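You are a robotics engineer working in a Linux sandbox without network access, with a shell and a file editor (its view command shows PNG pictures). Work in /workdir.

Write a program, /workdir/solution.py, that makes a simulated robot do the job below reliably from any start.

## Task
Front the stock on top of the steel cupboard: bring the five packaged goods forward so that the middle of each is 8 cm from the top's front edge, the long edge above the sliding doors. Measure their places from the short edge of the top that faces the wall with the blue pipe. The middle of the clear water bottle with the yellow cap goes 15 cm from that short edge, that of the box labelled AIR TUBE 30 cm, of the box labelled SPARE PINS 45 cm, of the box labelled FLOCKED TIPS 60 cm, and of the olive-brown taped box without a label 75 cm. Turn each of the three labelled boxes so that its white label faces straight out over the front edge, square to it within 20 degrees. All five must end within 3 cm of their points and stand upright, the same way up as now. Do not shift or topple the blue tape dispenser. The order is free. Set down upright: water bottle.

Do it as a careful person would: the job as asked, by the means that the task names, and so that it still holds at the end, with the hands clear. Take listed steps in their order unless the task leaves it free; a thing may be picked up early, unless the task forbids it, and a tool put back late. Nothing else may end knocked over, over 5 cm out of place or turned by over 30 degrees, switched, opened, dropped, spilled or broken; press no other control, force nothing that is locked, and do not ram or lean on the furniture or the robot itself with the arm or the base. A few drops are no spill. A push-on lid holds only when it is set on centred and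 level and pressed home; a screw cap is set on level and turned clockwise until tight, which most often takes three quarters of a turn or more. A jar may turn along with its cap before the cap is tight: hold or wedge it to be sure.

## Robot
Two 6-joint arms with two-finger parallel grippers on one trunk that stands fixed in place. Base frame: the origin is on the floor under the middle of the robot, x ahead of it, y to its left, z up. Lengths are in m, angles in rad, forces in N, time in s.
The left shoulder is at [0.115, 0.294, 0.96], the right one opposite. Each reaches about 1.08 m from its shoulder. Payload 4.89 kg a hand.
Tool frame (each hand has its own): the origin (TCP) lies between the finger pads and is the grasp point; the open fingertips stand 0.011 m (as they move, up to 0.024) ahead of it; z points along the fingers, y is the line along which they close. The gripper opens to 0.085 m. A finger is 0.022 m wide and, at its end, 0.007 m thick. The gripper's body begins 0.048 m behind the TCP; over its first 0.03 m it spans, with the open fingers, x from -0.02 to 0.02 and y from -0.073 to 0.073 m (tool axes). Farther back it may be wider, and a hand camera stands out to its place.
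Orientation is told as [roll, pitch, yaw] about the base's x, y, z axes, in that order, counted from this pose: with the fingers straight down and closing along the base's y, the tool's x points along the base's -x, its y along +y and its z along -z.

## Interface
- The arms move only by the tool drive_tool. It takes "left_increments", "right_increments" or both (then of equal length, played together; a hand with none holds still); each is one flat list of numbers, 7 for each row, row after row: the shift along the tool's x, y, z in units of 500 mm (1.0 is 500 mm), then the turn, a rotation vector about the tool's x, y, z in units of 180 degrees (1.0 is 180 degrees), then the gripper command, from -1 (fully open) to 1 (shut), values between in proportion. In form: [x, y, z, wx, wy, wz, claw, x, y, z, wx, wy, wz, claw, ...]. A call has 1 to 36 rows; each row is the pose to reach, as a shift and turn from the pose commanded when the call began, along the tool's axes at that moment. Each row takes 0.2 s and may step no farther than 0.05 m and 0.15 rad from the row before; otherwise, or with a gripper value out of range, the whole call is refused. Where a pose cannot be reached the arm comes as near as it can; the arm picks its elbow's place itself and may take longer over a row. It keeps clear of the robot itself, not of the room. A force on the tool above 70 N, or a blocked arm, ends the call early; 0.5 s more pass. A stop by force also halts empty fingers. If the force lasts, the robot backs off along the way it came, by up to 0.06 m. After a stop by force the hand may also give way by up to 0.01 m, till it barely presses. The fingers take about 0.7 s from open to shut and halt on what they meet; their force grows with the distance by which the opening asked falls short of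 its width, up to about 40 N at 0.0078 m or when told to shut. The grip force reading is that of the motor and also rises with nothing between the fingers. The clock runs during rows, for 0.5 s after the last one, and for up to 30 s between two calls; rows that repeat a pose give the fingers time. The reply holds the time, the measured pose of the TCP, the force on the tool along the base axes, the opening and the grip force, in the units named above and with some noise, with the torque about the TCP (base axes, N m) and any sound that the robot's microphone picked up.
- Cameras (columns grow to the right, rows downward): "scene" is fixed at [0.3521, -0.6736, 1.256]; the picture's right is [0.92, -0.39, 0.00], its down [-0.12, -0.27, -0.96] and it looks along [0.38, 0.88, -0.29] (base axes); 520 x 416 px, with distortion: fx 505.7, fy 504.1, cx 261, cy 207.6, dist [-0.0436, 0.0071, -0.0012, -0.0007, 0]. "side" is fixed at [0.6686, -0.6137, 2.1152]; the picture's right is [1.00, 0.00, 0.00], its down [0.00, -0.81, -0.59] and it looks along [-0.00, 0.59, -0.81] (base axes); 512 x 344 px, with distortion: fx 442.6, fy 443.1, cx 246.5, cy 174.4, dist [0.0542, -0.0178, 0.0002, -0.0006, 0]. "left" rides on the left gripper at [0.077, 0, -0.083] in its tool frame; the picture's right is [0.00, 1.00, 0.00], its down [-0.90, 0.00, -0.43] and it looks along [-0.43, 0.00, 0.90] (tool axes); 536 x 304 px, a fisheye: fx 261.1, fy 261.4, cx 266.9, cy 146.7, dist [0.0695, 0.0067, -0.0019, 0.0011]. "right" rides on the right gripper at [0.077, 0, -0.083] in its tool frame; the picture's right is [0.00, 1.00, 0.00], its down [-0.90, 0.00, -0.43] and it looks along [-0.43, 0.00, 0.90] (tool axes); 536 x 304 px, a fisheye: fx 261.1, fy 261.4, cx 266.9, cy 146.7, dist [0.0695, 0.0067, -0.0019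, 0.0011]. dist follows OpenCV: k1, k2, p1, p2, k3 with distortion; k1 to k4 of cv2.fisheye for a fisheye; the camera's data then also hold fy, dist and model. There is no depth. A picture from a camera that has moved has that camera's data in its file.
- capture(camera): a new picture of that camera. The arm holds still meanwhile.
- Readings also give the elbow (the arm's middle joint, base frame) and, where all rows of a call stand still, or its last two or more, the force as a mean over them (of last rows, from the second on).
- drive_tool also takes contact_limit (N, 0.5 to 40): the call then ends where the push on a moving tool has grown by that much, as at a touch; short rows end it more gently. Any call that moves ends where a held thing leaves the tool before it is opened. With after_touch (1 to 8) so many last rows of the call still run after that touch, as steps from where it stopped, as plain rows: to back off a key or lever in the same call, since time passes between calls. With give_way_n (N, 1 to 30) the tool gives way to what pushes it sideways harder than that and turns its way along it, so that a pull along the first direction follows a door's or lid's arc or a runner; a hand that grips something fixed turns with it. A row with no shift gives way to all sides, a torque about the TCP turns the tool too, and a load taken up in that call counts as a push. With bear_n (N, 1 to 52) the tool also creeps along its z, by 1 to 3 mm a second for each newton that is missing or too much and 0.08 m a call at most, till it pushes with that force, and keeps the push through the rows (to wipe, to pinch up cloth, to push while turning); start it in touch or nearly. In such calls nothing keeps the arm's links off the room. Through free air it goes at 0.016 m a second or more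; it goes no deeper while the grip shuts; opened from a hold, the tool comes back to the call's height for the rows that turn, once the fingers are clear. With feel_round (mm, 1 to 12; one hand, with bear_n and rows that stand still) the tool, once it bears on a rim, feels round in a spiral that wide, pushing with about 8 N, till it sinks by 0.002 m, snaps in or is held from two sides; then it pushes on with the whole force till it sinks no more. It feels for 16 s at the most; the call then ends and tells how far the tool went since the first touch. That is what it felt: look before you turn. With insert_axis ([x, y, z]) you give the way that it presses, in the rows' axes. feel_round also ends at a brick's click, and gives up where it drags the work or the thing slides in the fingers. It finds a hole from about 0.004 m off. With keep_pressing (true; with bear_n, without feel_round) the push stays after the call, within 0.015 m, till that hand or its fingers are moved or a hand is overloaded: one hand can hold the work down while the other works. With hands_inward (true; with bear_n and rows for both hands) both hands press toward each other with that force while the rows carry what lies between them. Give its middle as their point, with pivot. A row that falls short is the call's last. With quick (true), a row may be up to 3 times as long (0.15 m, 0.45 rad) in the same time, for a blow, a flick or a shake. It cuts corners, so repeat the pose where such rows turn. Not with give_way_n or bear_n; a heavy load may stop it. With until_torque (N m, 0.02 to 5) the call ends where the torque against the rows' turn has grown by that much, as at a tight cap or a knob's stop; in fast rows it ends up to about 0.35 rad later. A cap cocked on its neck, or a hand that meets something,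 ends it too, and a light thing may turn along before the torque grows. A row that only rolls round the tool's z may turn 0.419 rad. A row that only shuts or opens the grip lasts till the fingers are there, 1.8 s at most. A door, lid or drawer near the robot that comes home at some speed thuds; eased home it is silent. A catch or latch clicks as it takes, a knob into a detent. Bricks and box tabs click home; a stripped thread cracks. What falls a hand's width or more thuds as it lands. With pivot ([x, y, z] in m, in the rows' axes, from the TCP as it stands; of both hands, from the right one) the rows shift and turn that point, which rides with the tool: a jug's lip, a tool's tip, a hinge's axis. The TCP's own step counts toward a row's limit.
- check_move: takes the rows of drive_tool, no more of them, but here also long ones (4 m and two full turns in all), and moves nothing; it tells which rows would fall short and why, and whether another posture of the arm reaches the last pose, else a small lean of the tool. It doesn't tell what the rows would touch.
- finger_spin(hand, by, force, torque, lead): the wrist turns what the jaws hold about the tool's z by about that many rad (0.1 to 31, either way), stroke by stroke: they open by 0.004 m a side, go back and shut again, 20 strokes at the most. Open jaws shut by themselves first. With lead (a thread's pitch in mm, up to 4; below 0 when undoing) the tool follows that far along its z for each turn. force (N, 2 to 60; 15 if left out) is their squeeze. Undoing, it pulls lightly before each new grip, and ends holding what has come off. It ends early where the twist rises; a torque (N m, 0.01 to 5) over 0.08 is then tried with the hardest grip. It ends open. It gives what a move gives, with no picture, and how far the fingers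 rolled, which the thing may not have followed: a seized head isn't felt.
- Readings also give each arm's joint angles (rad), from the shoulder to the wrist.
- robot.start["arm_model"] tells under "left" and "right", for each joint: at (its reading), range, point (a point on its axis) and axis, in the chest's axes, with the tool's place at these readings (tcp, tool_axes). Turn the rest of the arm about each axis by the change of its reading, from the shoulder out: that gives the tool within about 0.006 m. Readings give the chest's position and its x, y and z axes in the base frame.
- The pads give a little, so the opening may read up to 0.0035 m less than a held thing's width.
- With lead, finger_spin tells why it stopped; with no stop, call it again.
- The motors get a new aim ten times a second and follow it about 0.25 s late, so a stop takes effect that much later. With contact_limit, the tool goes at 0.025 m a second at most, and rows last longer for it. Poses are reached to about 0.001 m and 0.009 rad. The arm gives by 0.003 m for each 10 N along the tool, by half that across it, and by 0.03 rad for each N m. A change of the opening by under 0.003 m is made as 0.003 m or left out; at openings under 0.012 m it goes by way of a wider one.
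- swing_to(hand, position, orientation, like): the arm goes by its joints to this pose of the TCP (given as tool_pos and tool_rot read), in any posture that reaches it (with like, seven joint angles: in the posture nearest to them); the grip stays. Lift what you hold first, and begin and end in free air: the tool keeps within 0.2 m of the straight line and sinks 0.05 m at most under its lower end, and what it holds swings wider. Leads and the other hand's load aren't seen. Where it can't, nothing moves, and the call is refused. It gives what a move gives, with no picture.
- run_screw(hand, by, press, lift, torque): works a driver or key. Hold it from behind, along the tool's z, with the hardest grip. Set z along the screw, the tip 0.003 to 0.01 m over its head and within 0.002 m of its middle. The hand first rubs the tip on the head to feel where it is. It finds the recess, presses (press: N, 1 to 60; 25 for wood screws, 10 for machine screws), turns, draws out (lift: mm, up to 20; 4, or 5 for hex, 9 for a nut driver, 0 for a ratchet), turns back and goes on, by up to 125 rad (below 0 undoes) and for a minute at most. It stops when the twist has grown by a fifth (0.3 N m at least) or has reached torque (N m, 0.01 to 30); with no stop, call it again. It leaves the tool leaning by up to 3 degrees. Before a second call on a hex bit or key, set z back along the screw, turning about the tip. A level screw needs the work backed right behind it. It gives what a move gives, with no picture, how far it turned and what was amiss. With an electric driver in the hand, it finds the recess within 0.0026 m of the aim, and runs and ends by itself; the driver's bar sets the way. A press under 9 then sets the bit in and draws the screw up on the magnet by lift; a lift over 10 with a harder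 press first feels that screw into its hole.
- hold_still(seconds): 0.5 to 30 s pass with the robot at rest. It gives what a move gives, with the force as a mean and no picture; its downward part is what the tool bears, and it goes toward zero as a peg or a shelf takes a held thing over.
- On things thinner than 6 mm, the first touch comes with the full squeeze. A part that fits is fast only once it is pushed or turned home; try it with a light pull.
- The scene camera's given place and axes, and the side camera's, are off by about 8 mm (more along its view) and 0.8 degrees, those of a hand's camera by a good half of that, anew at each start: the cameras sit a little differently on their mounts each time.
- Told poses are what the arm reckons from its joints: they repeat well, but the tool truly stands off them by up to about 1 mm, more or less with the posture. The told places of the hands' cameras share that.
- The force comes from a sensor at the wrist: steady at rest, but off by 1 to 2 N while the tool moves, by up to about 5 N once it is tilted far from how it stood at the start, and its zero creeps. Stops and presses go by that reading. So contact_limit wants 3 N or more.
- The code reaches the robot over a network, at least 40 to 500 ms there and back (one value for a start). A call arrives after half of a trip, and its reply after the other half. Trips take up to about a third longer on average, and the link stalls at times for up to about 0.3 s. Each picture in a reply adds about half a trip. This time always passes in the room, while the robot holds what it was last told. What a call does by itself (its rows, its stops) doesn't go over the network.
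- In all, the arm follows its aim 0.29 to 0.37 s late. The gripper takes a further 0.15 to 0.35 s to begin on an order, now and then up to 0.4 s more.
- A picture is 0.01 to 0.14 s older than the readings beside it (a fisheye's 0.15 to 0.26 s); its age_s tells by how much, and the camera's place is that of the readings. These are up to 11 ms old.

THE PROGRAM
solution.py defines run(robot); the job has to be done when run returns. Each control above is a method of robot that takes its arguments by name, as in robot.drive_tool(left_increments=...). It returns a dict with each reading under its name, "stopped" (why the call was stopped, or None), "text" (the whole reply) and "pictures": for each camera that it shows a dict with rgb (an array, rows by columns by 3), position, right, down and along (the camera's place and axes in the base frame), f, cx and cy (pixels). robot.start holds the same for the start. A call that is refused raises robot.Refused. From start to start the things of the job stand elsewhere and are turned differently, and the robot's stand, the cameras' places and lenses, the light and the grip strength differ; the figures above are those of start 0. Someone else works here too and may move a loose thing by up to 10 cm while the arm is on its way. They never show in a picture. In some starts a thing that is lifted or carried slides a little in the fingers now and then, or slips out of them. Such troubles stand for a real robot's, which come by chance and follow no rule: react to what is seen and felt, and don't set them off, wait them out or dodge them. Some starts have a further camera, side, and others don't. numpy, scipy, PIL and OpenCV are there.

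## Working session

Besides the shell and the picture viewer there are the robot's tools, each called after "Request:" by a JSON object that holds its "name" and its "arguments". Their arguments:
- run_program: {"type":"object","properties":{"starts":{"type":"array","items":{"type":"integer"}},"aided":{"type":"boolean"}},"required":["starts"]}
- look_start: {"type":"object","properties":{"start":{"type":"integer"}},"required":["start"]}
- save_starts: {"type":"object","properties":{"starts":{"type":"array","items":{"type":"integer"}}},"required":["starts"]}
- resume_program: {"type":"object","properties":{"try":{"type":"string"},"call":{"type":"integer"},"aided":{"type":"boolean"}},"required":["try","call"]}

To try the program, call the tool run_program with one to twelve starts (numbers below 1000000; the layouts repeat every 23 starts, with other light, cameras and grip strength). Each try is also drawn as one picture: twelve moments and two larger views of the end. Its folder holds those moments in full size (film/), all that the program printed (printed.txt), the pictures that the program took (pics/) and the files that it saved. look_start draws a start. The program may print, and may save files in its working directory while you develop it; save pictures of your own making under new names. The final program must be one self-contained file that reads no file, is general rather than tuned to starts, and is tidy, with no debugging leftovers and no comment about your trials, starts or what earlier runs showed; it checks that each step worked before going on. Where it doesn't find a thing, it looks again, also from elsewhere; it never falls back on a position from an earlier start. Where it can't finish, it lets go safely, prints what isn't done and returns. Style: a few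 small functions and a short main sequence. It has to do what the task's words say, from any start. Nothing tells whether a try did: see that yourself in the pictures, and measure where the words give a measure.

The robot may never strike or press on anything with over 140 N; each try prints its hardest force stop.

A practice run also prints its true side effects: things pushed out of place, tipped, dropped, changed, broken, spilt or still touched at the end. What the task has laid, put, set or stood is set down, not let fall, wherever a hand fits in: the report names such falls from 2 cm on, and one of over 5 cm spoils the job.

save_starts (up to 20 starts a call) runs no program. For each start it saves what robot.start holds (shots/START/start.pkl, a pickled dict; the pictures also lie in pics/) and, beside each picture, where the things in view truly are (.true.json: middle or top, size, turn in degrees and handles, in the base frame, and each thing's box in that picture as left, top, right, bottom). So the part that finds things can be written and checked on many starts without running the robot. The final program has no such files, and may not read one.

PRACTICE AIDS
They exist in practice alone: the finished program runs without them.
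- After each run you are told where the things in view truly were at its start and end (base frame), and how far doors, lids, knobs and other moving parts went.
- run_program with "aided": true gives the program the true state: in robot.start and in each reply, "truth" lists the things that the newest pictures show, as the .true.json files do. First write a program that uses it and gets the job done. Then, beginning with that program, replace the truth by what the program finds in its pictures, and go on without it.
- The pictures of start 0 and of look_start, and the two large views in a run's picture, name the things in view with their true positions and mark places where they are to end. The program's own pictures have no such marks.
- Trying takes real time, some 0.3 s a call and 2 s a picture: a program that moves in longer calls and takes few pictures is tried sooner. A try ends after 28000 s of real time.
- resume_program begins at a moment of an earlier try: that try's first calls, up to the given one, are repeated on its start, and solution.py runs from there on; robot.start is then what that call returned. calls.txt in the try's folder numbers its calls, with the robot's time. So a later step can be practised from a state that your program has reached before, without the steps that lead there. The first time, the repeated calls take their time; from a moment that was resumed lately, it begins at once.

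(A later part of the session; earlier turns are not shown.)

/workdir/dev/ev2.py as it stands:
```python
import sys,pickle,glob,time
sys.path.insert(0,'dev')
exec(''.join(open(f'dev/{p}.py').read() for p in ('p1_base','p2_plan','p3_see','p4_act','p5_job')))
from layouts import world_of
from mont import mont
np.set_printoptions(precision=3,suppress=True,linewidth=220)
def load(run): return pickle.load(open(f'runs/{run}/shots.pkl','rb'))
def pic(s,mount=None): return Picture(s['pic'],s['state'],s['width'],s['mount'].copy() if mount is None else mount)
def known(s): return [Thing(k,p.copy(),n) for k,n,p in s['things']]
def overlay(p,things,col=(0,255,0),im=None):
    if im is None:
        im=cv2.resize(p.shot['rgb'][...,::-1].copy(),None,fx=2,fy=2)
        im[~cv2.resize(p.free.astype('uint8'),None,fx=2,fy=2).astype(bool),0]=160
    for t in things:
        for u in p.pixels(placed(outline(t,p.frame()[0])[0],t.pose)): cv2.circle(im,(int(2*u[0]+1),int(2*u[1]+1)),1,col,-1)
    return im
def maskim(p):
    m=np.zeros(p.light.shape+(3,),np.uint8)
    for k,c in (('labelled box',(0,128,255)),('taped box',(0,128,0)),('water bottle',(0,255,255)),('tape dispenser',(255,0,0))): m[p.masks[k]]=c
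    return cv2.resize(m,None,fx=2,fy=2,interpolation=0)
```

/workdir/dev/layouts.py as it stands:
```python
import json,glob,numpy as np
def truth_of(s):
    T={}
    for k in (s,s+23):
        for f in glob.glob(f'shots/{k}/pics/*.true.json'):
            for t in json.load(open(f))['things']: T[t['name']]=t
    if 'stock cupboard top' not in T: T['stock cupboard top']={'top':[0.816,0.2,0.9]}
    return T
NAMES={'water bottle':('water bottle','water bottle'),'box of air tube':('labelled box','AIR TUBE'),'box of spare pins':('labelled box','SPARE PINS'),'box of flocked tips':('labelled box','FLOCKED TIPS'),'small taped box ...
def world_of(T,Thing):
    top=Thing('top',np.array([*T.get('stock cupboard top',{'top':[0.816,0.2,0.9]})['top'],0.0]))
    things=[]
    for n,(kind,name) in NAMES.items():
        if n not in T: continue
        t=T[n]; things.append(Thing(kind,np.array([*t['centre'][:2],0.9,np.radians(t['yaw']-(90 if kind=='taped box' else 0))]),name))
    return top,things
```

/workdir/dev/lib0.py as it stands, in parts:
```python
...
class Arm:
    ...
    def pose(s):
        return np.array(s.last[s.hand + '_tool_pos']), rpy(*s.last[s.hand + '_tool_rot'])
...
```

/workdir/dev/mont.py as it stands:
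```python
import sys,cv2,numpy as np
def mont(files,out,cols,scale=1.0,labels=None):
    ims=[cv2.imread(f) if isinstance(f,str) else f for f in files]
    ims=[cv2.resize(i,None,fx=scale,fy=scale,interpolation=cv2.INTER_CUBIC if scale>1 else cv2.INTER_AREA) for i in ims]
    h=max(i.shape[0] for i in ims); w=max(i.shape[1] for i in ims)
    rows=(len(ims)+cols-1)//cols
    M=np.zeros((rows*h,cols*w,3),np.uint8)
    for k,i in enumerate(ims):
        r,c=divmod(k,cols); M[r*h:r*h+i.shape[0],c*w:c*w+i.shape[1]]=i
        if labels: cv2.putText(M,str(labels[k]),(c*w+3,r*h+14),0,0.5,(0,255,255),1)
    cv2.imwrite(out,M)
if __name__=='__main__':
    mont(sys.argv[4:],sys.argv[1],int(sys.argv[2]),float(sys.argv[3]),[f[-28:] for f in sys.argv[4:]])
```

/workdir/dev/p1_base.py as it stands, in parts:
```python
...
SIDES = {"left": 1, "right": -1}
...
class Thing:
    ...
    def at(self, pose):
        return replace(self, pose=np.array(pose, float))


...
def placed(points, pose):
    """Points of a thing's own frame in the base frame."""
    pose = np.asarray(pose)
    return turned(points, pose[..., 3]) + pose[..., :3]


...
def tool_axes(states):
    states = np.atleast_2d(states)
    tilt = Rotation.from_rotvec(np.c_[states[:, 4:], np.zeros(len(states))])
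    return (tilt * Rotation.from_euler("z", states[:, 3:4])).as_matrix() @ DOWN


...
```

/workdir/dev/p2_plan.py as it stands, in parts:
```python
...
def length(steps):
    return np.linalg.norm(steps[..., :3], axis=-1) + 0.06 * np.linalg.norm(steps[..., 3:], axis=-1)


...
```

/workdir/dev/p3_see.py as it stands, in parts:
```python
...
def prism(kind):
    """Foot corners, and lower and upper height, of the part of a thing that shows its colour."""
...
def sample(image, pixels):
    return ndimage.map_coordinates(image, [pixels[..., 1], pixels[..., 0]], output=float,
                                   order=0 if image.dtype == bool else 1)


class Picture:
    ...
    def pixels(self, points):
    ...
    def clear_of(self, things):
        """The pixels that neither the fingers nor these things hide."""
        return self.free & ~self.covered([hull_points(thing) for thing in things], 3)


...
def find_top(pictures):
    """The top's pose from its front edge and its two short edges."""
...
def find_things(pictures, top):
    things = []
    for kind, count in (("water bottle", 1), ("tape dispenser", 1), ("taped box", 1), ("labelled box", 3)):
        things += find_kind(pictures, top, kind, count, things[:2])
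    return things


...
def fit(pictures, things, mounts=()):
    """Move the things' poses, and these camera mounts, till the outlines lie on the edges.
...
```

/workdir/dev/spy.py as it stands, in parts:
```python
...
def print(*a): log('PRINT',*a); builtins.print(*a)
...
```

View /workdir/dev/m.png

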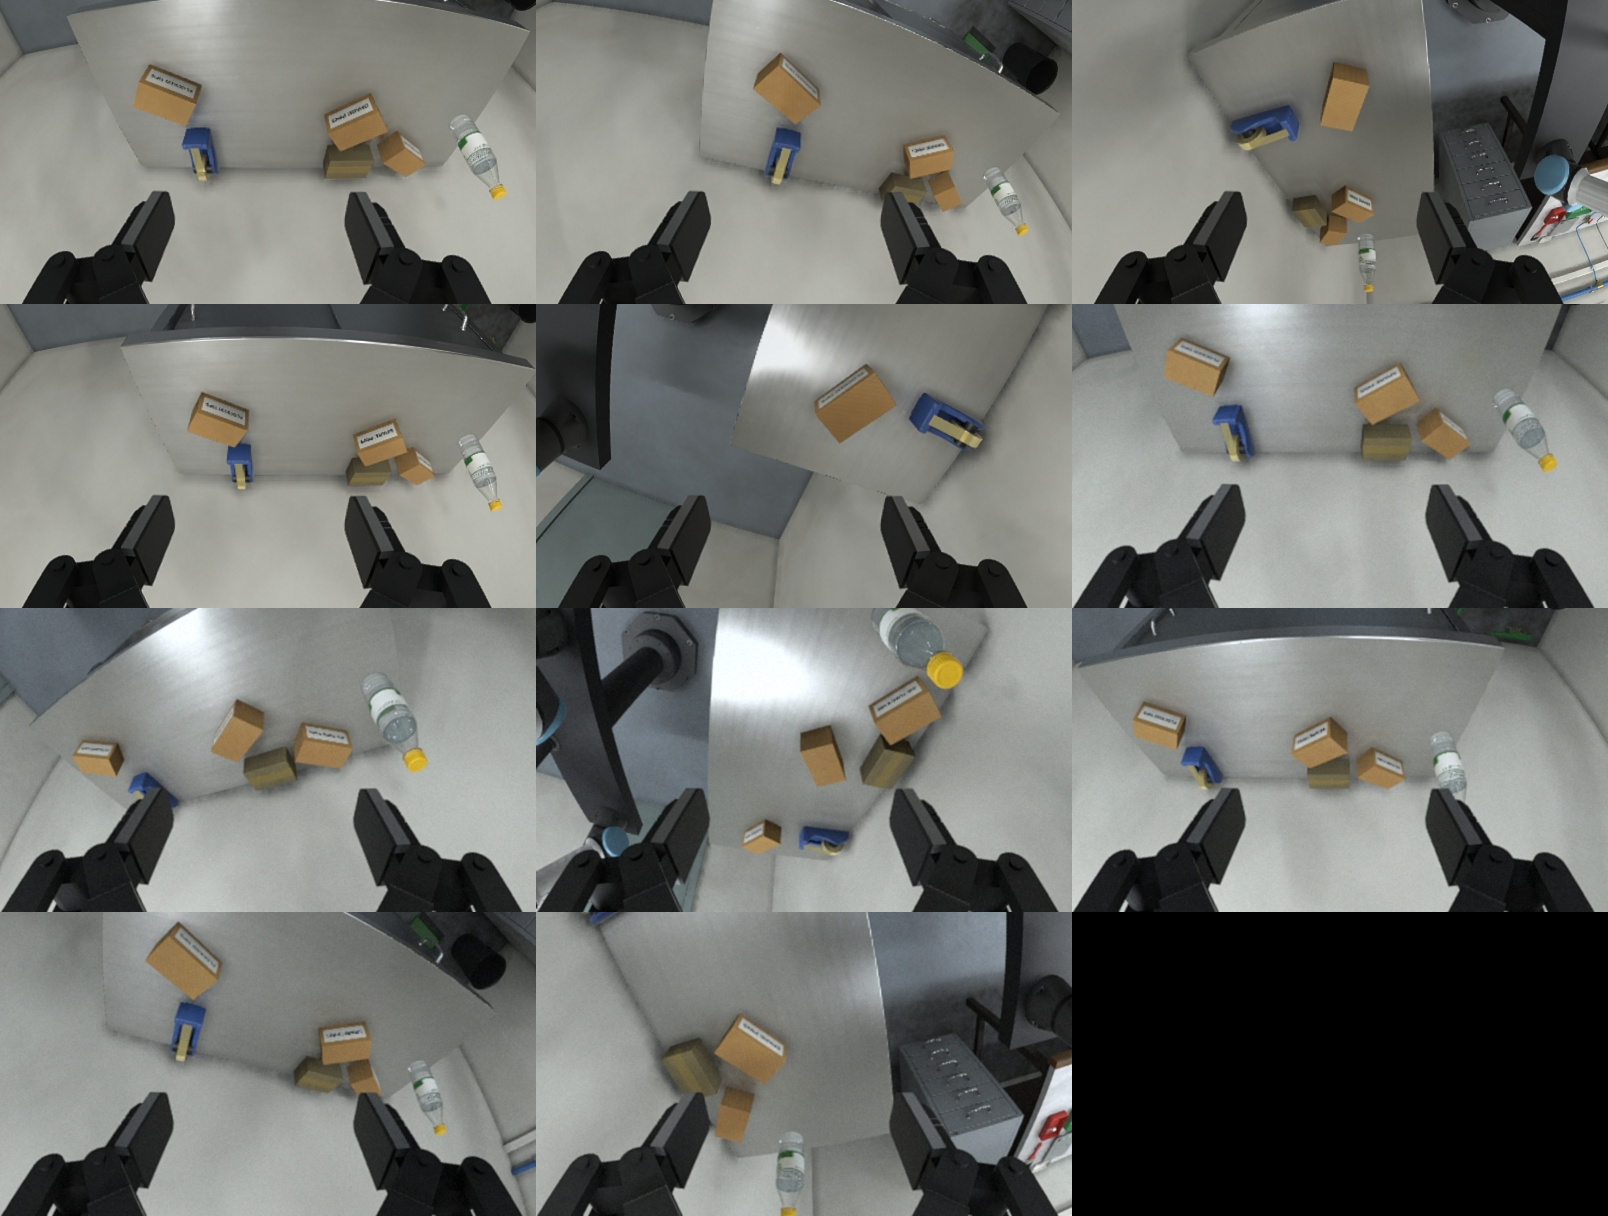

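```bash
cd /workdir; for s in 1 2 3; do echo == $s; grep -h SURVEY runs/009_start$s/log.txt | awk '{printf "%s ",$3}'; echo; grep -h weak runs/009_start$s/log.txt | sort | uniq -c | sort -rn | head -8; grep -h "top \[" runs/009_start$s/log.txt | cut -c1-600; tail -1 runs/009_start$s/log.txt; done; grep -h "weak\|SURVEY" runs/009_start1/log.txt | head -24 | cut -c1-220
```

```text
== 1
11 11 11 11 11 11 11 11 11 11 11 11 11 11 11 11 11 11 11 11 11 
  top [ 0.815  0.152  0.9   -0.   ] [0.816, 0.15, 0.9] [array([ 4.451, -5.921, -5.99 ,  6.091,  4.588,  2.69 ]), array([  2.16 ,   0.401, -10.215,  -0.89 ,  -0.466,  -4.397])] [('SPARE PINS', array([-1.457,  0.   , -1.712]), 8.0), ('AIR TUBE', array([ 0.   , -0.485, -0.44 ]), 2.0), ('FLOCKED TIPS', array([0., 0., 0.]), 0.0)]
real 2396.923083305359 calls 603 pics 258
== 2
11 6 3 3 5 5 3 3 6 3 5 6 3 5 3 6 3 6 3 5 5 
      1      weak tape dispenser [ 0.926 -0.097  0.9    2.895] 26 56
      1      weak tape dispenser [ 0.926 -0.097  0.9    2.893] 28 58
      1      weak tape dispenser [ 0.926 -0.096  0.9    2.893] 26 54
      1      weak tape dispenser [ 0.926 -0.095  0.9    2.894] 27 57
      1      weak tape dispenser [ 0.925 -0.097  0.9    2.895] 28 58
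      1      weak tape dispenser [ 0.925 -0.097  0.9    2.894] 27 57
      1      weak tape dispenser [ 0.925 -0.097  0.9    2.89 ] 27 56
      1      weak tape dispenser [ 0.925 -0.097  0.9    2.888] 29 57
  top [0.767 0.202 0.9   0.01 ] [0.766, 0.2, 0.9] [array([ 3.557,  1.918, -1.686,  5.04 , -3.828, -2.387]), array([ 4.511, -1.164, -1.933, -2.066,  5.963, -3.954])] [('FLOCKED TIPS', array([-2.365, -2.481,  0.   ]), 7.0), ('SPARE PINS', array([-1.689,  0.   , -2.056]), 8.0), ('AIR TUBE', array([ 0.   , -0.404, -0.495]), 2.0)]
real 971.2865929603577 calls 300 pics 138
== 3
22 3 3 3 3 3 3 3 3 3 3 3 3 4 3 3 3 3 3 3 3 
      6      weak water bottle [ 0.872  0.524  0.9   -0.   ] 20 20
      6      weak water bottle [ 0.871  0.523  0.9   -0.   ] 20 20
      5      weak water bottle [ 0.871  0.524  0.9   -0.   ] 20 20
      1      weak water bottle [ 0.872  0.523  0.9   -0.   ] 20 20
      1      weak tape dispenser [ 0.835 -0.11   0.9    1.656] 156 426
      1      weak labelled box [0.621 0.198 0.9   1.573] 57 79
      1      weak labelled box [0.62  0.197 0.9   1.574] 57 79
      1      weak labelled box [ 0.762 -0.092  0.9    1.052] 46 113
  top [ 0.767  0.198  0.9   -0.   ] [0.766, 0.2, 0.9] [array([ 1.56 , -0.244,  8.927, -1.629, -4.34 , -2.583]), array([-0.992, -0.294, -6.052,  1.258, -9.054, -0.915])] [('SPARE PINS', array([-1.4  ,  0.   , -1.938]), 8.0), ('FLOCKED TIPS', array([-2.689, -2.687,  0.   ]), 8.0), ('AIR TUBE', array([ 0.   , -0.634, -0.689]), 3.0)]
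real 805.6294209957123 calls 254 pics 110
SURVEY #25 11 pics water b -0.9,3.9,0 | tape di 3.0,0.8,-1 | taped b 1.5,1.1,0 | SPARE P -0.3,1.4,-0 | AIR TUB 0.4,3.5,-0 | FLOCKED 0.3,0.5,-180 read False
SURVEY #61 11 pics water b 0.1,5.0,0 | tape di 2.7,0.6,-1 | taped b 1.2,1.0,0 | SPARE P -0.4,1.4,-0 | AIR TUB 0.4,3.5,0 | FLOCKED -0.1,0.4,-180 read False
SURVEY #98 11 pics water b -0.0,3.6,0 | tape di 3.5,1.1,-1 | taped b 1.5,2.0,0 | SPARE P -0.7,2.2,-1 | AIR TUB 0.1,3.4,-0 | FLOCKED 0.8,1.7,-180 read False
SURVEY #135 11 pics water b 0.4,3.9,0 | tape di 3.4,1.1,-1 | taped b 1.1,1.8,0 | AIR TUB -0.6,2.6,0 | SPARE P -0.6,2.5,-0 | FLOCKED 0.2,1.6,-180 read False
SURVEY #170 11 pics water b 0.1,4.1,0 | tape di 3.9,1.7,-1 | taped b 0.3,2.3,-0 | AIR TUB -0.5,2.8,0 | SPARE P -0.4,2.6,-0 | FLOCKED 0.5,2.0,-180 read False
SURVEY #197 11 pics water b 0.1,4.1,0 | tape di 3.8,1.7,-1 | taped b 0.3,2.3,0 | AIR TUB -0.7,2.9,0 | SPARE P -0.5,2.6,-0 | FLOCKED 0.5,2.1,180 read False
SURVEY #224 11 pics water b 0.0,3.9,0 | tape di 3.8,1.7,-1 | taped b 0.3,2.2,-0 | AIR TUB -0.6,2.8,0 | SPARE P -0.5,2.5,-0 | FLOCKED 0.7,2.0,-180 read False
SURVEY #251 11 pics water b 0.1,4.3,0 | tape di 3.8,2.0,-1 | taped b 0.3,2.5,-0 | AIR TUB -0.6,3.0,0 | SPARE P -0.6,2.7,-1 | FLOCKED 0.6,2.1,180 read False
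SURVEY #278 11 pics water b -0.1,3.8,0 | tape di 3.8,1.6,-1 | taped b 0.2,2.2,0 | AIR TUB -0.6,2.8,0 | SPARE P -0.5,2.5,-0 | FLOCKED 0.5,2.0,-180 read False
SURVEY #305 11 pics water b 0.0,4.1,0 | tape di 4.0,1.9,-1 | taped b 0.3,2.2,0 | AIR TUB -0.6,2.9,0 | SPARE P -0.5,2.5,-0 | FLOCKED 0.7,1.9,-180 read False
SURVEY #332 11 pics water b 0.1,4.2,0 | tape di 3.7,1.7,-1 | taped b 0.2,2.4,-0 | SPARE P -0.6,2.6,-0 | AIR TUB -0.7,2.9,0 | FLOCKED 0.4,2.0,180 read False
SURVEY #359 11 pics water b 0.0,4.0,0 | tape di 3.8,1.6,-1 | taped b 0.3,2.2,0 | AIR TUB -0.6,2.9,0 | SPARE P -0.5,2.5,-0 | FLOCKED 0.5,2.0,180 read False
SURVEY #386 11 pics water b 0.0,4.1,0 | tape di 3.7,2.0,-1 | taped b 0.2,2.3,-0 | AIR TUB -0.6,3.0,0 | SPARE P -0.5,2.6,-0 | FLOCKED 0.6,2.1,-180 read False
SURVEY #413 11 pics water b 0.2,4.3,0 | tape di 3.8,1.6,-1 | taped b 0.2,2.4,-0 | SPARE P -0.5,2.6,-0 | AIR TUB -0.6,2.9,0 | FLOCKED 0.4,2.1,180 read False
SURVEY #440 11 pics water b 0.2,4.1,0 | tape di 3.7,1.7,-1 | taped b 0.2,2.4,0 | SPARE P -0.4,2.7,-0 | AIR TUB -0.5,3.1,0 | FLOCKED 0.4,2.2,180 read False
SURVEY #467 11 pics water b 0.1,4.2,0 | tape di 3.8,1.7,-1 | taped b 0.2,2.5,-0 | AIR TUB -0.6,3.0,0 | SPARE P -0.6,2.7,-0 | FLOCKED 0.6,2.1,180 read False
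SURVEY #494 11 pics water b -0.0,4.0,0 | tape di 3.8,1.8,-1 | taped b 0.4,2.3,0 | SPARE P -0.5,2.4,-0 | AIR TUB -0.6,2.8,0 | FLOCKED 0.6,1.9,180 read False
SURVEY #521 11 pics water b 0.1,4.2,0 | tape di 3.8,1.9,-1 | taped b 0.2,2.4,-0 | SPARE P -0.5,2.7,-0 | AIR TUB -0.6,2.9,0 | FLOCKED 0.6,2.0,-180 read False
SURVEY #548 11 pics water b 0.1,4.1,0 | tape di 3.7,1.7,-1 | taped b 0.1,2.4,0 | AIR TUB -0.6,2.9,0 | SPARE P -0.4,2.6,-0 | FLOCKED 0.4,2.2,180 read False
SURVEY #575 11 pics water b 0.1,4.1,0 | tape di 3.9,1.6,-1 | taped b 0.3,2.3,-0 | AIR TUB -0.7,2.9,0 | SPARE P -0.4,2.5,-0 | FLOCKED 0.6,1.9,180 read False
SURVEY #602 11 pics water b 0.0,4.0,0 | tape di 3.8,1.9,-1 | taped b 0.3,2.5,-0 | AIR TUB -0.7,2.9,0 | SPARE P -0.6,2.6,-0 | FLOCKED 0.5,2.1,-180 read False
```

```bash
cd /workdir; export OMP_NUM_THREADS=1 OPENBLAS_NUM_THREADS=1; cat > dev/t10.py <<'E'
from ev2 import *
def shown(p,t,clear):
    ring,_,high=prism(t.kind); ring=np.r_[ring,(ring+np.roll(ring,1,axis=0))/2]
    px=p.pixels(placed(np.concatenate([ring*s+[0,0,high*(0.5 if t.kind=='tape dispenser' else 1)] for s in (0.25,0.5,0.75)]),t.pose))
    seen=sample(clear,px)>0
    return seen.mean(), sample(p.masks[t.kind],px)[seen].mean() if seen.any() else 1
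R={}
for run in ('009_start2','009_start3','009_start21','009_start1'):
    sh=load(run); mounts={s['cam']:None for s in sh}
    first=sh[:11]; M={h:np.zeros(6) for h in SIDES}; P=[pic(s,M[s['cam']]) for s in first]
    top=world_of(first[-1]['truth'],Thing)[0]; th=find_things(P,top); fit(P,th,M.values()); print(run,[m*1000 for m in M.values()])
    last=None
    for s in sh:
        if not s['tag'].startswith('glance'): continue
        if last is not None and any(length(s['state']-l)<0.004 for l in last): continue
        last=(last or [])+[s['state']]
        p=pic(s,M[s['cam']]); tr=world_of(s['truth'],Thing)[1]; out=''
        seen=[t.at(t.pose+[0.002,0.002,0,0.02]) for t in tr]
        for t in seen:
            a,b=shown(p,t,p.clear_of([o for o in seen if o is not t and t.kind!='water bottle']))
            if a>0.2: R.setdefault(t.kind,[]).append((b,a))
        sup=fit([p],seen)
        for t,n in zip(tr,seen):
            if t.name==s['tag'][7:]: print('  ',s['cam'],t.name,'z %.3f'%s['state'][2],((n.pose-t.pose)[:2]*1000).round(1),round(np.degrees(n.pose[3]-t.pose[3]),1),sup[n])
for k,v in R.items(): print(k,len(v),np.array(sorted(v))[:6].T)
E
python dev/t10.py
```

```text
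009_start2 [array([ 3.384,  1.873, -1.667,  5.18 , -3.978, -2.592]), array([ 4.58 , -1.129, -1.885, -2.118,  6.161, -4.101])]
   left water bottle z 1.205 [-0.2  1.6] 1.1 [20 20]
   left water bottle z 1.154 [-0.1  1.4] 1.1 [20 20]
   left water bottle z 1.104 [1.1 1.5] 1.1 [19 20]
009_start3 [array([ 1.605, -1.1  ,  8.678, -0.323, -4.216, -3.322]), array([-1.731,  0.548, -6.429, -1.016, -9.775, -0.413])]
   left SPARE PINS z 1.035 [ 1.9 -0.9] -0.2 [60 60]
   left SPARE PINS z 1.038 [ 1.7 -0.7] -0.2 [60 60]
   left SPARE PINS z 0.986 [ 1.5 -0.7] -0.1 [60 60]
   left SPARE PINS z 0.935 [ 1.5 -0.4] -0.3 [25 30]
   left AIR TUBE z 1.035 [ 0.2 -0.9] -0.1 [56 56]
   left AIR TUBE z 0.986 [-0.2 -0.6] 0.1 [54 54]
   left AIR TUBE z 0.936 [ 0.1 -0.9] 0.1 [24 29]
   left water bottle z 1.200 [ 1.4 -0.2] 1.1 [20 20]
   left water bottle z 1.152 [ 2.3 -0.1] 1.1 [20 20]
   left water bottle z 1.104 [3.7 0.1] 1.1 [12 20]
   left taped box z 1.062 [ 0.1 -1.1] -0.1 [58 58]
   left taped box z 1.019 [-0.  -1.1] -0.1 [56 58]
009_start21 [array([ 4.165, -2.993,  2.823,  5.439,  1.722,  3.987]), array([ 2.117,  1.971,  9.703, -2.46 ,  4.977,  1.607])]
   left water bottle z 1.204 [-1.1  1.1] 1.1 [20 20]
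   left water bottle z 1.154 [-1.1  1. ] 1.1 [20 20]
   left water bottle z 1.103 [0.  0.7] 1.1 [20 20]
   right FLOCKED TIPS z 1.036 [-0.5  2.7] -0.0 [60 60]
   right FLOCKED TIPS z 0.986 [-0.3  2.8] -0.0 [60 60]
   right FLOCKED TIPS z 0.936 [-0.4  2.9] 0.6 [26 31]
   left AIR TUBE z 1.036 [-1.1  0.3] 0.2 [60 60]
   left AIR TUBE z 0.987 [-2. -0.] 0.1 [60 60]
   left AIR TUBE z 0.936 [-2.1 -0.1] 0.2 [34 34]
   left taped box z 1.026 [-1.5 -0.5] 0.1 [54 58]
   left FLOCKED TIPS z 1.035 [-1.8  0.1] -0.3 [60 60]
   left FLOCKED TIPS z 0.986 [-1.8 -0.3] -0.2 [60 60]
   left FLOCKED TIPS z 0.936 [-2.  -0.4] -0.2 [30 32]
   left taped box z 1.026 [-1.6 -0.2] 0.1 [58 58]
   left taped box z 0.976 [-1.7 -0.5] 0.1 [58 58]
   left taped box z 0.926 [-1.7 -0.7] 0.1 [26 27]
   left SPARE PINS z 1.080 [-2.1  1.4] 0.1 [48 60]
   left SPARE PINS z 1.034 [-2.1  1. ] 0.2 [43 54]
   left SPARE PINS z 1.034 [-0.7  1.2] 0.1 [60 60]
   left SPARE PINS z 0.987 [-0.5  1.2] 0.1 [60 60]
   left SPARE PINS z 1.036 [-0.7  1. ] 0.1 [60 60]
009_start1 [array([ 4.462, -5.925, -5.991,  6.089,  4.603,  2.715]), array([  2.153,   0.425, -10.193,  -0.913,  -0.491,  -4.358])]
   left water bottle z 1.204 [-1.1  3.9] 1.1 [20 20]
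   left water bottle z 1.154 [-0.4  4.1] 1.1 [20 20]
   left water bottle z 1.104 [0.6 3.9] 1.1 [19 20]
   left SPARE PINS z 1.034 [1.  4.7] -0.1 [60 60]
   left SPARE PINS z 0.986 [1.4 4.7] -0.1 [60 60]
   left SPARE PINS z 0.936 [1.1 5.2] -0.3 [23 33]
   left AIR TUBE z 1.036 [-2.   2.2] -0.1 [60 60]
   left AIR TUBE z 0.986 [-2.4  1.9] -0.0 [60 60]
   left AIR TUBE z 0.936 [-2.6  1.9] -0.2 [26 33]
   left taped box z 1.061 [-0.4  5.2] 0.1 [58 58]
   left taped box z 1.019 [-0.4  5.2] -0.1 [58 58]
   left taped box z 1.024 [-1.3  0.9] -0.5 [58 58]
   left taped box z 1.028 [-1.6  1.1] -0.5 [58 58]
water bottle 12 [[0.198 0.896 0.948 0.969 0.979 0.979]
 [1.    1.    1.    1.    1.    1.   ]]
labelled box 50 [[0.824 0.824 0.833 0.833 0.938 1.   ]
 [0.708 0.708 0.5   0.75  0.667 0.25 ]]
taped box 25 [[0.818 0.857 0.909 1.    1.    1.   ]
 [0.458 0.583 0.458 0.375 0.417 0.5  ]]
tape dispenser 13 [[0.864 0.958 1.    1.    1.    1.   ]
 [0.917 1.    0.208 0.25  0.333 0.375]]
```

```bash
cd /workdir; export OMP_NUM_THREADS=1 OPENBLAS_NUM_THREADS=1; cat > dev/t11.py <<'E'
from ev2 import *
sh=load('009_start3'); first=sh[:11]; M={h:np.zeros(6) for h in SIDES}; P=[pic(s,M[s['cam']]) for s in first]
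top=find_top(P); th=find_things(P,top); print([(t.kind,t.pose) for t in th]); rough=[t.at(t.pose) for t in th]
sup=fit(P,th,M.values()); print([(t.kind,t.pose,sup[t]) for t in th])
ims=[overlay(p,rough,(0,0,255),overlay(p,th))[0:480,0:700] for p in P[:6]]
mont(ims,'dev/m.png',3,0.8)
for run in ('009_start2','009_start3','009_start21','009_start1','009_start5','009_start6'):
  for h in SIDES:
    out=[]
    for s in load(run)[:11]:
        if s['cam']!=h: continue
        p=pic(s,np.zeros(6)); mid=s['state'][:3]+tool_axes(s['state'])[0]@[-0.011,0,-0.003]; c,r=p.pixels(mid)
        line=p.light[int(r)-2:int(r)+3].mean(0); d=np.flatnonzero(line<0.55*np.median(line[int(c)-60:int(c)+60]))
        out.append((d[d<c].max()+d[d>c].min())/2-c)
    print(run,h,np.array(out).round(1),r)
E
python dev/t11.py
```

```text
[('water bottle', array([ 0.875,  0.52 ,  0.9  , -0.   ])), ('tape dispenser', array([ 0.839, -0.112,  0.9  ,  1.571])), ('taped box', array([0.947, 0.2  , 0.9  , 1.571])), ('labelled box', array([0.755, 0.448, 0.9  , 1.047])), ('labelled box', array([ 0.735, -0.076,  0.9  ,  1.047])), ('labelled box', array([0.779, 0.208, 0.9  , 2.225]))]
[('water bottle', array([ 0.871,  0.522,  0.9  , -0.   ]), array([121, 122])), ('tape dispenser', array([ 0.835, -0.11 ,  0.9  ,  1.656]), array([156, 426])), ('taped box', array([0.942, 0.205, 0.9  , 1.578]), array([520, 539])), ('labelled box', array([0.755, 0.456, 0.9  , 0.955]), array([451, 511])), ('labelled box', array([ 0.733, -0.073,  0.9  ,  1.046]), array([403, 445])), ('labelled box', array([0.77 , 0.209, 0.9  , 2.18 ]), array([523, 559]))]
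009_start2 left [ -3.8  -3.9 -38.9  -5.1  -6.4  -6. ] 248.364255102816
009_start2 right [-7.  -7.5 -7.9 -7.6 -6.3] 249.39981023552244
009_start3 left [-5.1 -4.4 42.5 -4.9 -5.6 -4.5] 249.74320467385297
009_start3 right [-0.9 -0.5  0.9 -0.6  0.8] 248.65505909693712
009_start21 left [ -6.6  -7.8 -36.9  -6.9  -5.7  -5.6] 248.34840901544644
009_start21 right [-2.1 -1.5 -2.2 -1.3 -2.7] 250.74684349031475
009_start1 left [-3.4 -3.4 -0.  -2.6 -2.8 -4.1] 247.22351130412324
009_start1 right [-0.3  0.2 -1.4  1.1 -0. ] 250.154342535093
009_start5 left [-2.8 -3.8 -5.7 -3.6 -2.5 -2.8] 250.9600454837191
009_start5 right [ -7.7  -7.  -39.   -8.4  -7.9] 249.9280926227986
009_start6 left [-0.  -0.2 40.4 -0.7  0.1  0.5] 249.70237982117976
009_start6 right [-2.3 -1.2 -0.8 -2.2 -2.1] 249.31629656426642
```

View /workdir/dev/m.png

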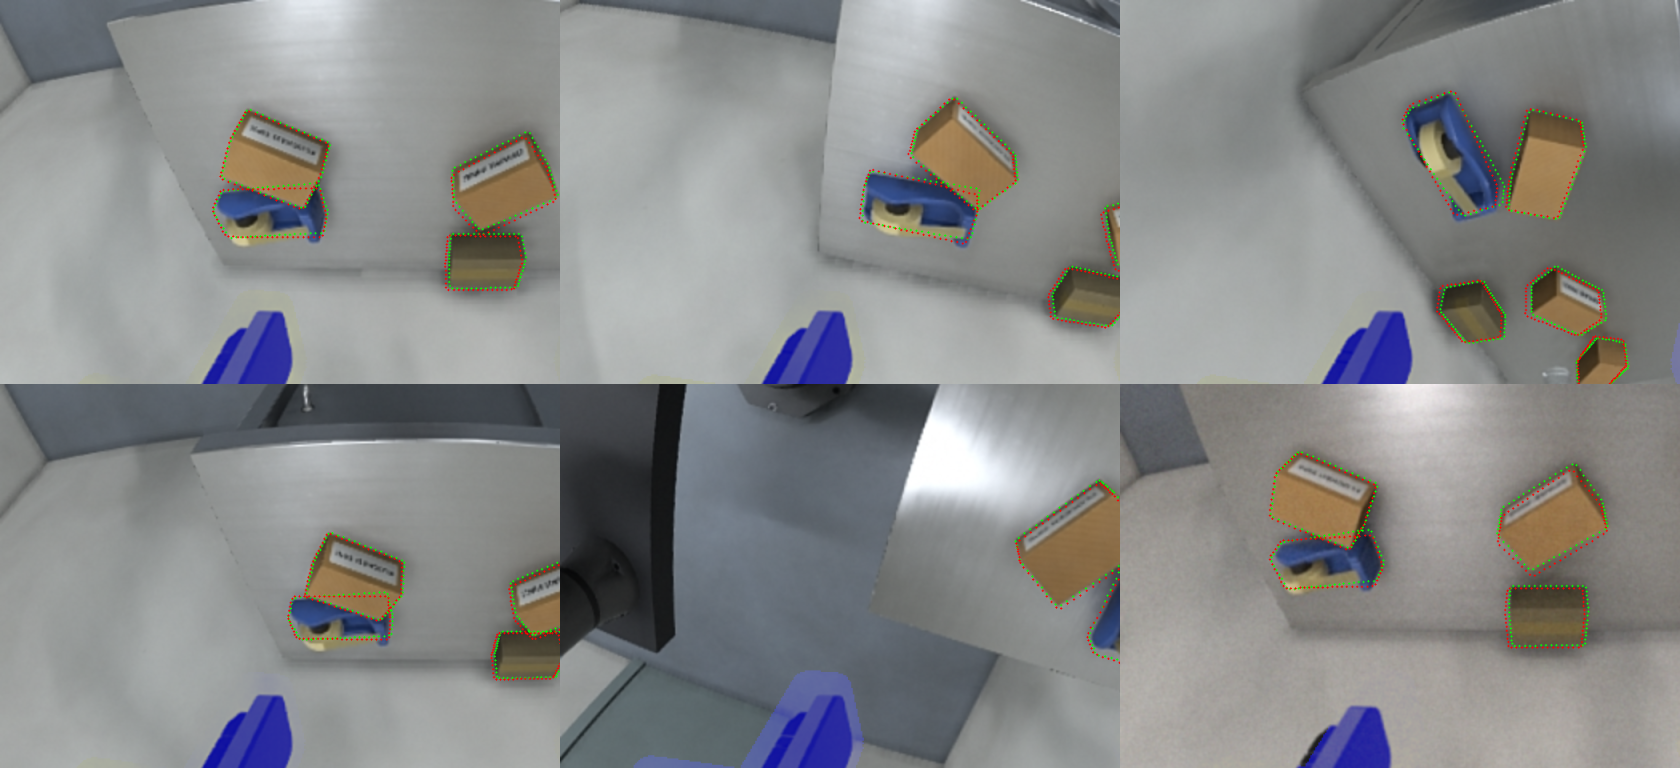

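```bash
cd /workdir; export OMP_NUM_THREADS=1 OPENBLAS_NUM_THREADS=1; cat > dev/t12.py <<'E'
from ev2 import *
ims=[]
for run in ('009_start3','009_start1','009_start21'):
    sh=load(run)
    for s in sh:
        if s['tag']=='glance water bottle' and s['state'][2]<1.11:
            p=pic(s); ims+=[overlay(p,known(s)),maskim(p)]; break
s=[s for s in load('009_start3') if s['tag']=='glance SPARE PINS' and s['state'][2]<0.95][0]; p=pic(s); ims+=[overlay(p,known(s)),maskim(p)]
mont(ims,'dev/m.png',2,0.6)
E
python dev/t12.py
```

```text
(no output)
```

View /workdir/dev/m.png

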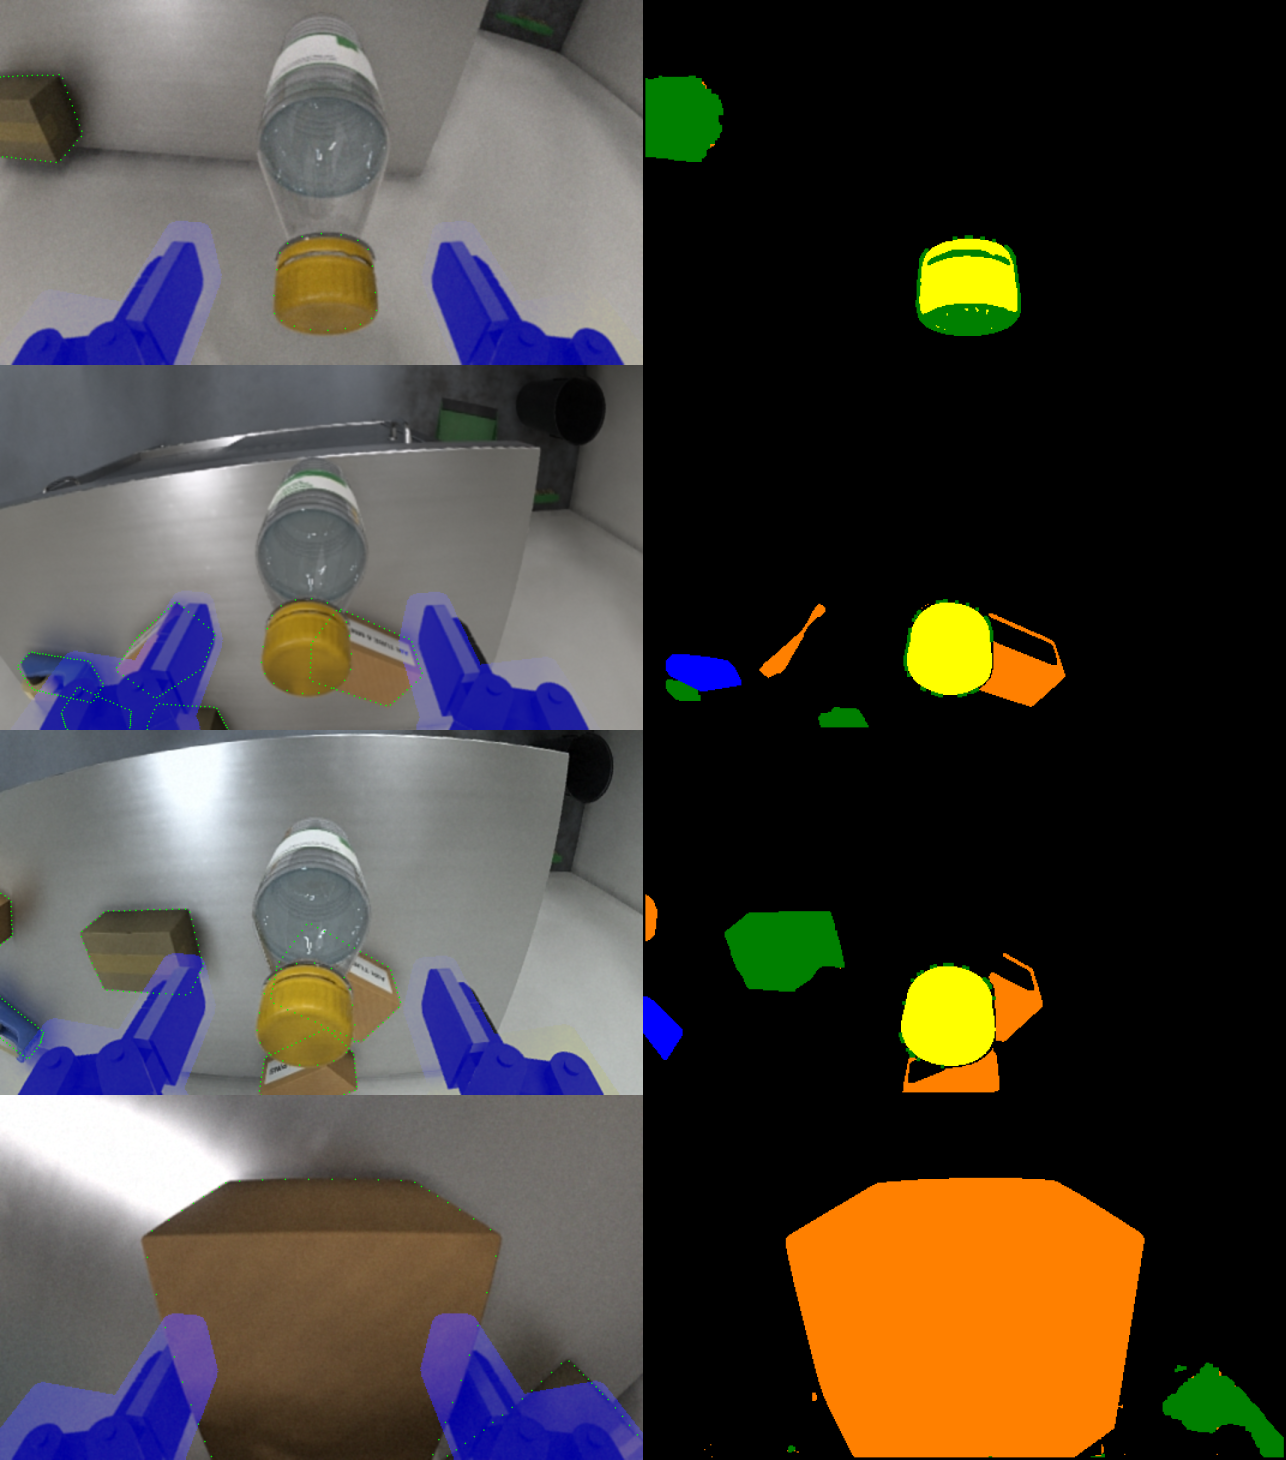

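```bash
cd /workdir; export OMP_NUM_THREADS=1 OPENBLAS_NUM_THREADS=1; cat > dev/t13.py <<'E'
from ev2 import *
def cast(rgb):
    rgb=rgb.astype(np.float32)+1; light=rgb.mean(2); steel=(light>=np.percentile(light,45))&(light<=np.percentile(light,90))
    return np.median(rgb[steel]/light[steel][:,None],axis=0),np.median(light[steel])
for run in ('009_start2','009_start3','009_start21','009_start1','009_start5','009_start6'):
  sh=load(run)
  for h in SIDES:
    for tag in ('survey','glance'):
        c=[cast(s['pic']['rgb']) for s in sh if s['cam']==h and s['tag'].startswith(tag)][:40]
        if c: g=np.array([x[0] for x in c]); print(run,h,tag,len(c),np.median(g,0),g.min(0),g.max(0),'light',min(x[1] for x in c).round(),max(x[1] for x in c).round())
G=np.array([cast(p['rgb'])[0] for f in glob.glob('shots/*/start.pkl') for k,p in pickle.load(open(f,'rb'))['pictures'].items() if k in SIDES]); print(G.min(0),G.max(0))
E
python dev/t13.py
```

```text
009_start2 left survey 40 [1.052 1.021 0.927] [1.052 1.02  0.922] [1.057 1.021 0.928] light 125.0 175.0
009_start2 left glance 40 [1.056 1.021 0.924] [1.055 1.021 0.922] [1.057 1.022 0.924] light 128.0 156.0
009_start2 right survey 5 [1.075 1.007 0.918] [1.074 1.007 0.917] [1.075 1.008 0.919] light 134.0 156.0
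009_start3 left survey 40 [1.026 1.002 0.973] [1.025 1.    0.971] [1.027 1.002 0.974] light 112.0 165.0
009_start3 left glance 27 [1.027 1.    0.971] [1.026 1.    0.968] [1.03  1.003 0.973] light 98.0 148.0
009_start3 right survey 10 [0.989 1.009 1.002] [0.988 1.009 1.002] [0.99  1.009 1.004] light 133.0 172.0
009_start21 left survey 40 [0.987 1.014 0.999] [0.985 1.013 0.998] [0.989 1.014 1.   ] light 129.0 183.0
009_start21 left glance 33 [0.991 1.014 0.995] [0.988 1.013 0.992] [0.993 1.015 0.998] light 107.0 144.0
009_start21 right survey 7 [1.013 0.998 0.99 ] [1.012 0.996 0.987] [1.016 0.998 0.99 ] light 145.0 182.0
009_start21 right glance 3 [1.012 0.995 0.993] [1.01  0.993 0.989] [1.014 0.996 0.996] light 138.0 149.0
009_start1 left survey 40 [1.019 1.005 0.975] [1.019 1.004 0.97 ] [1.023 1.006 0.976] light 111.0 156.0
009_start1 left glance 27 [1.025 1.007 0.967] [1.02  1.005 0.965] [1.028 1.007 0.973] light 85.0 128.0
009_start1 right survey 40 [1.036 1.02  0.944] [1.034 1.019 0.941] [1.038 1.021 0.945] light 123.0 168.0
009_start5 left survey 6 [0.991 1.016 0.993] [0.99  1.015 0.992] [0.992 1.016 0.994] light 134.0 171.0
009_start5 right survey 5 [1.014 1.018 0.968] [1.013 1.018 0.966] [1.015 1.019 0.969] light 128.0 160.0
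009_start6 left survey 6 [1.013 1.019 0.968] [1.013 1.018 0.965] [1.016 1.019 0.969] light 137.0 174.0
009_start6 right survey 5 [1.038 1.009 0.953] [1.037 1.008 0.952] [1.038 1.009 0.954] light 125.0 161.0
[0.935 0.994 0.866] [1.093 1.068 1.067]
```

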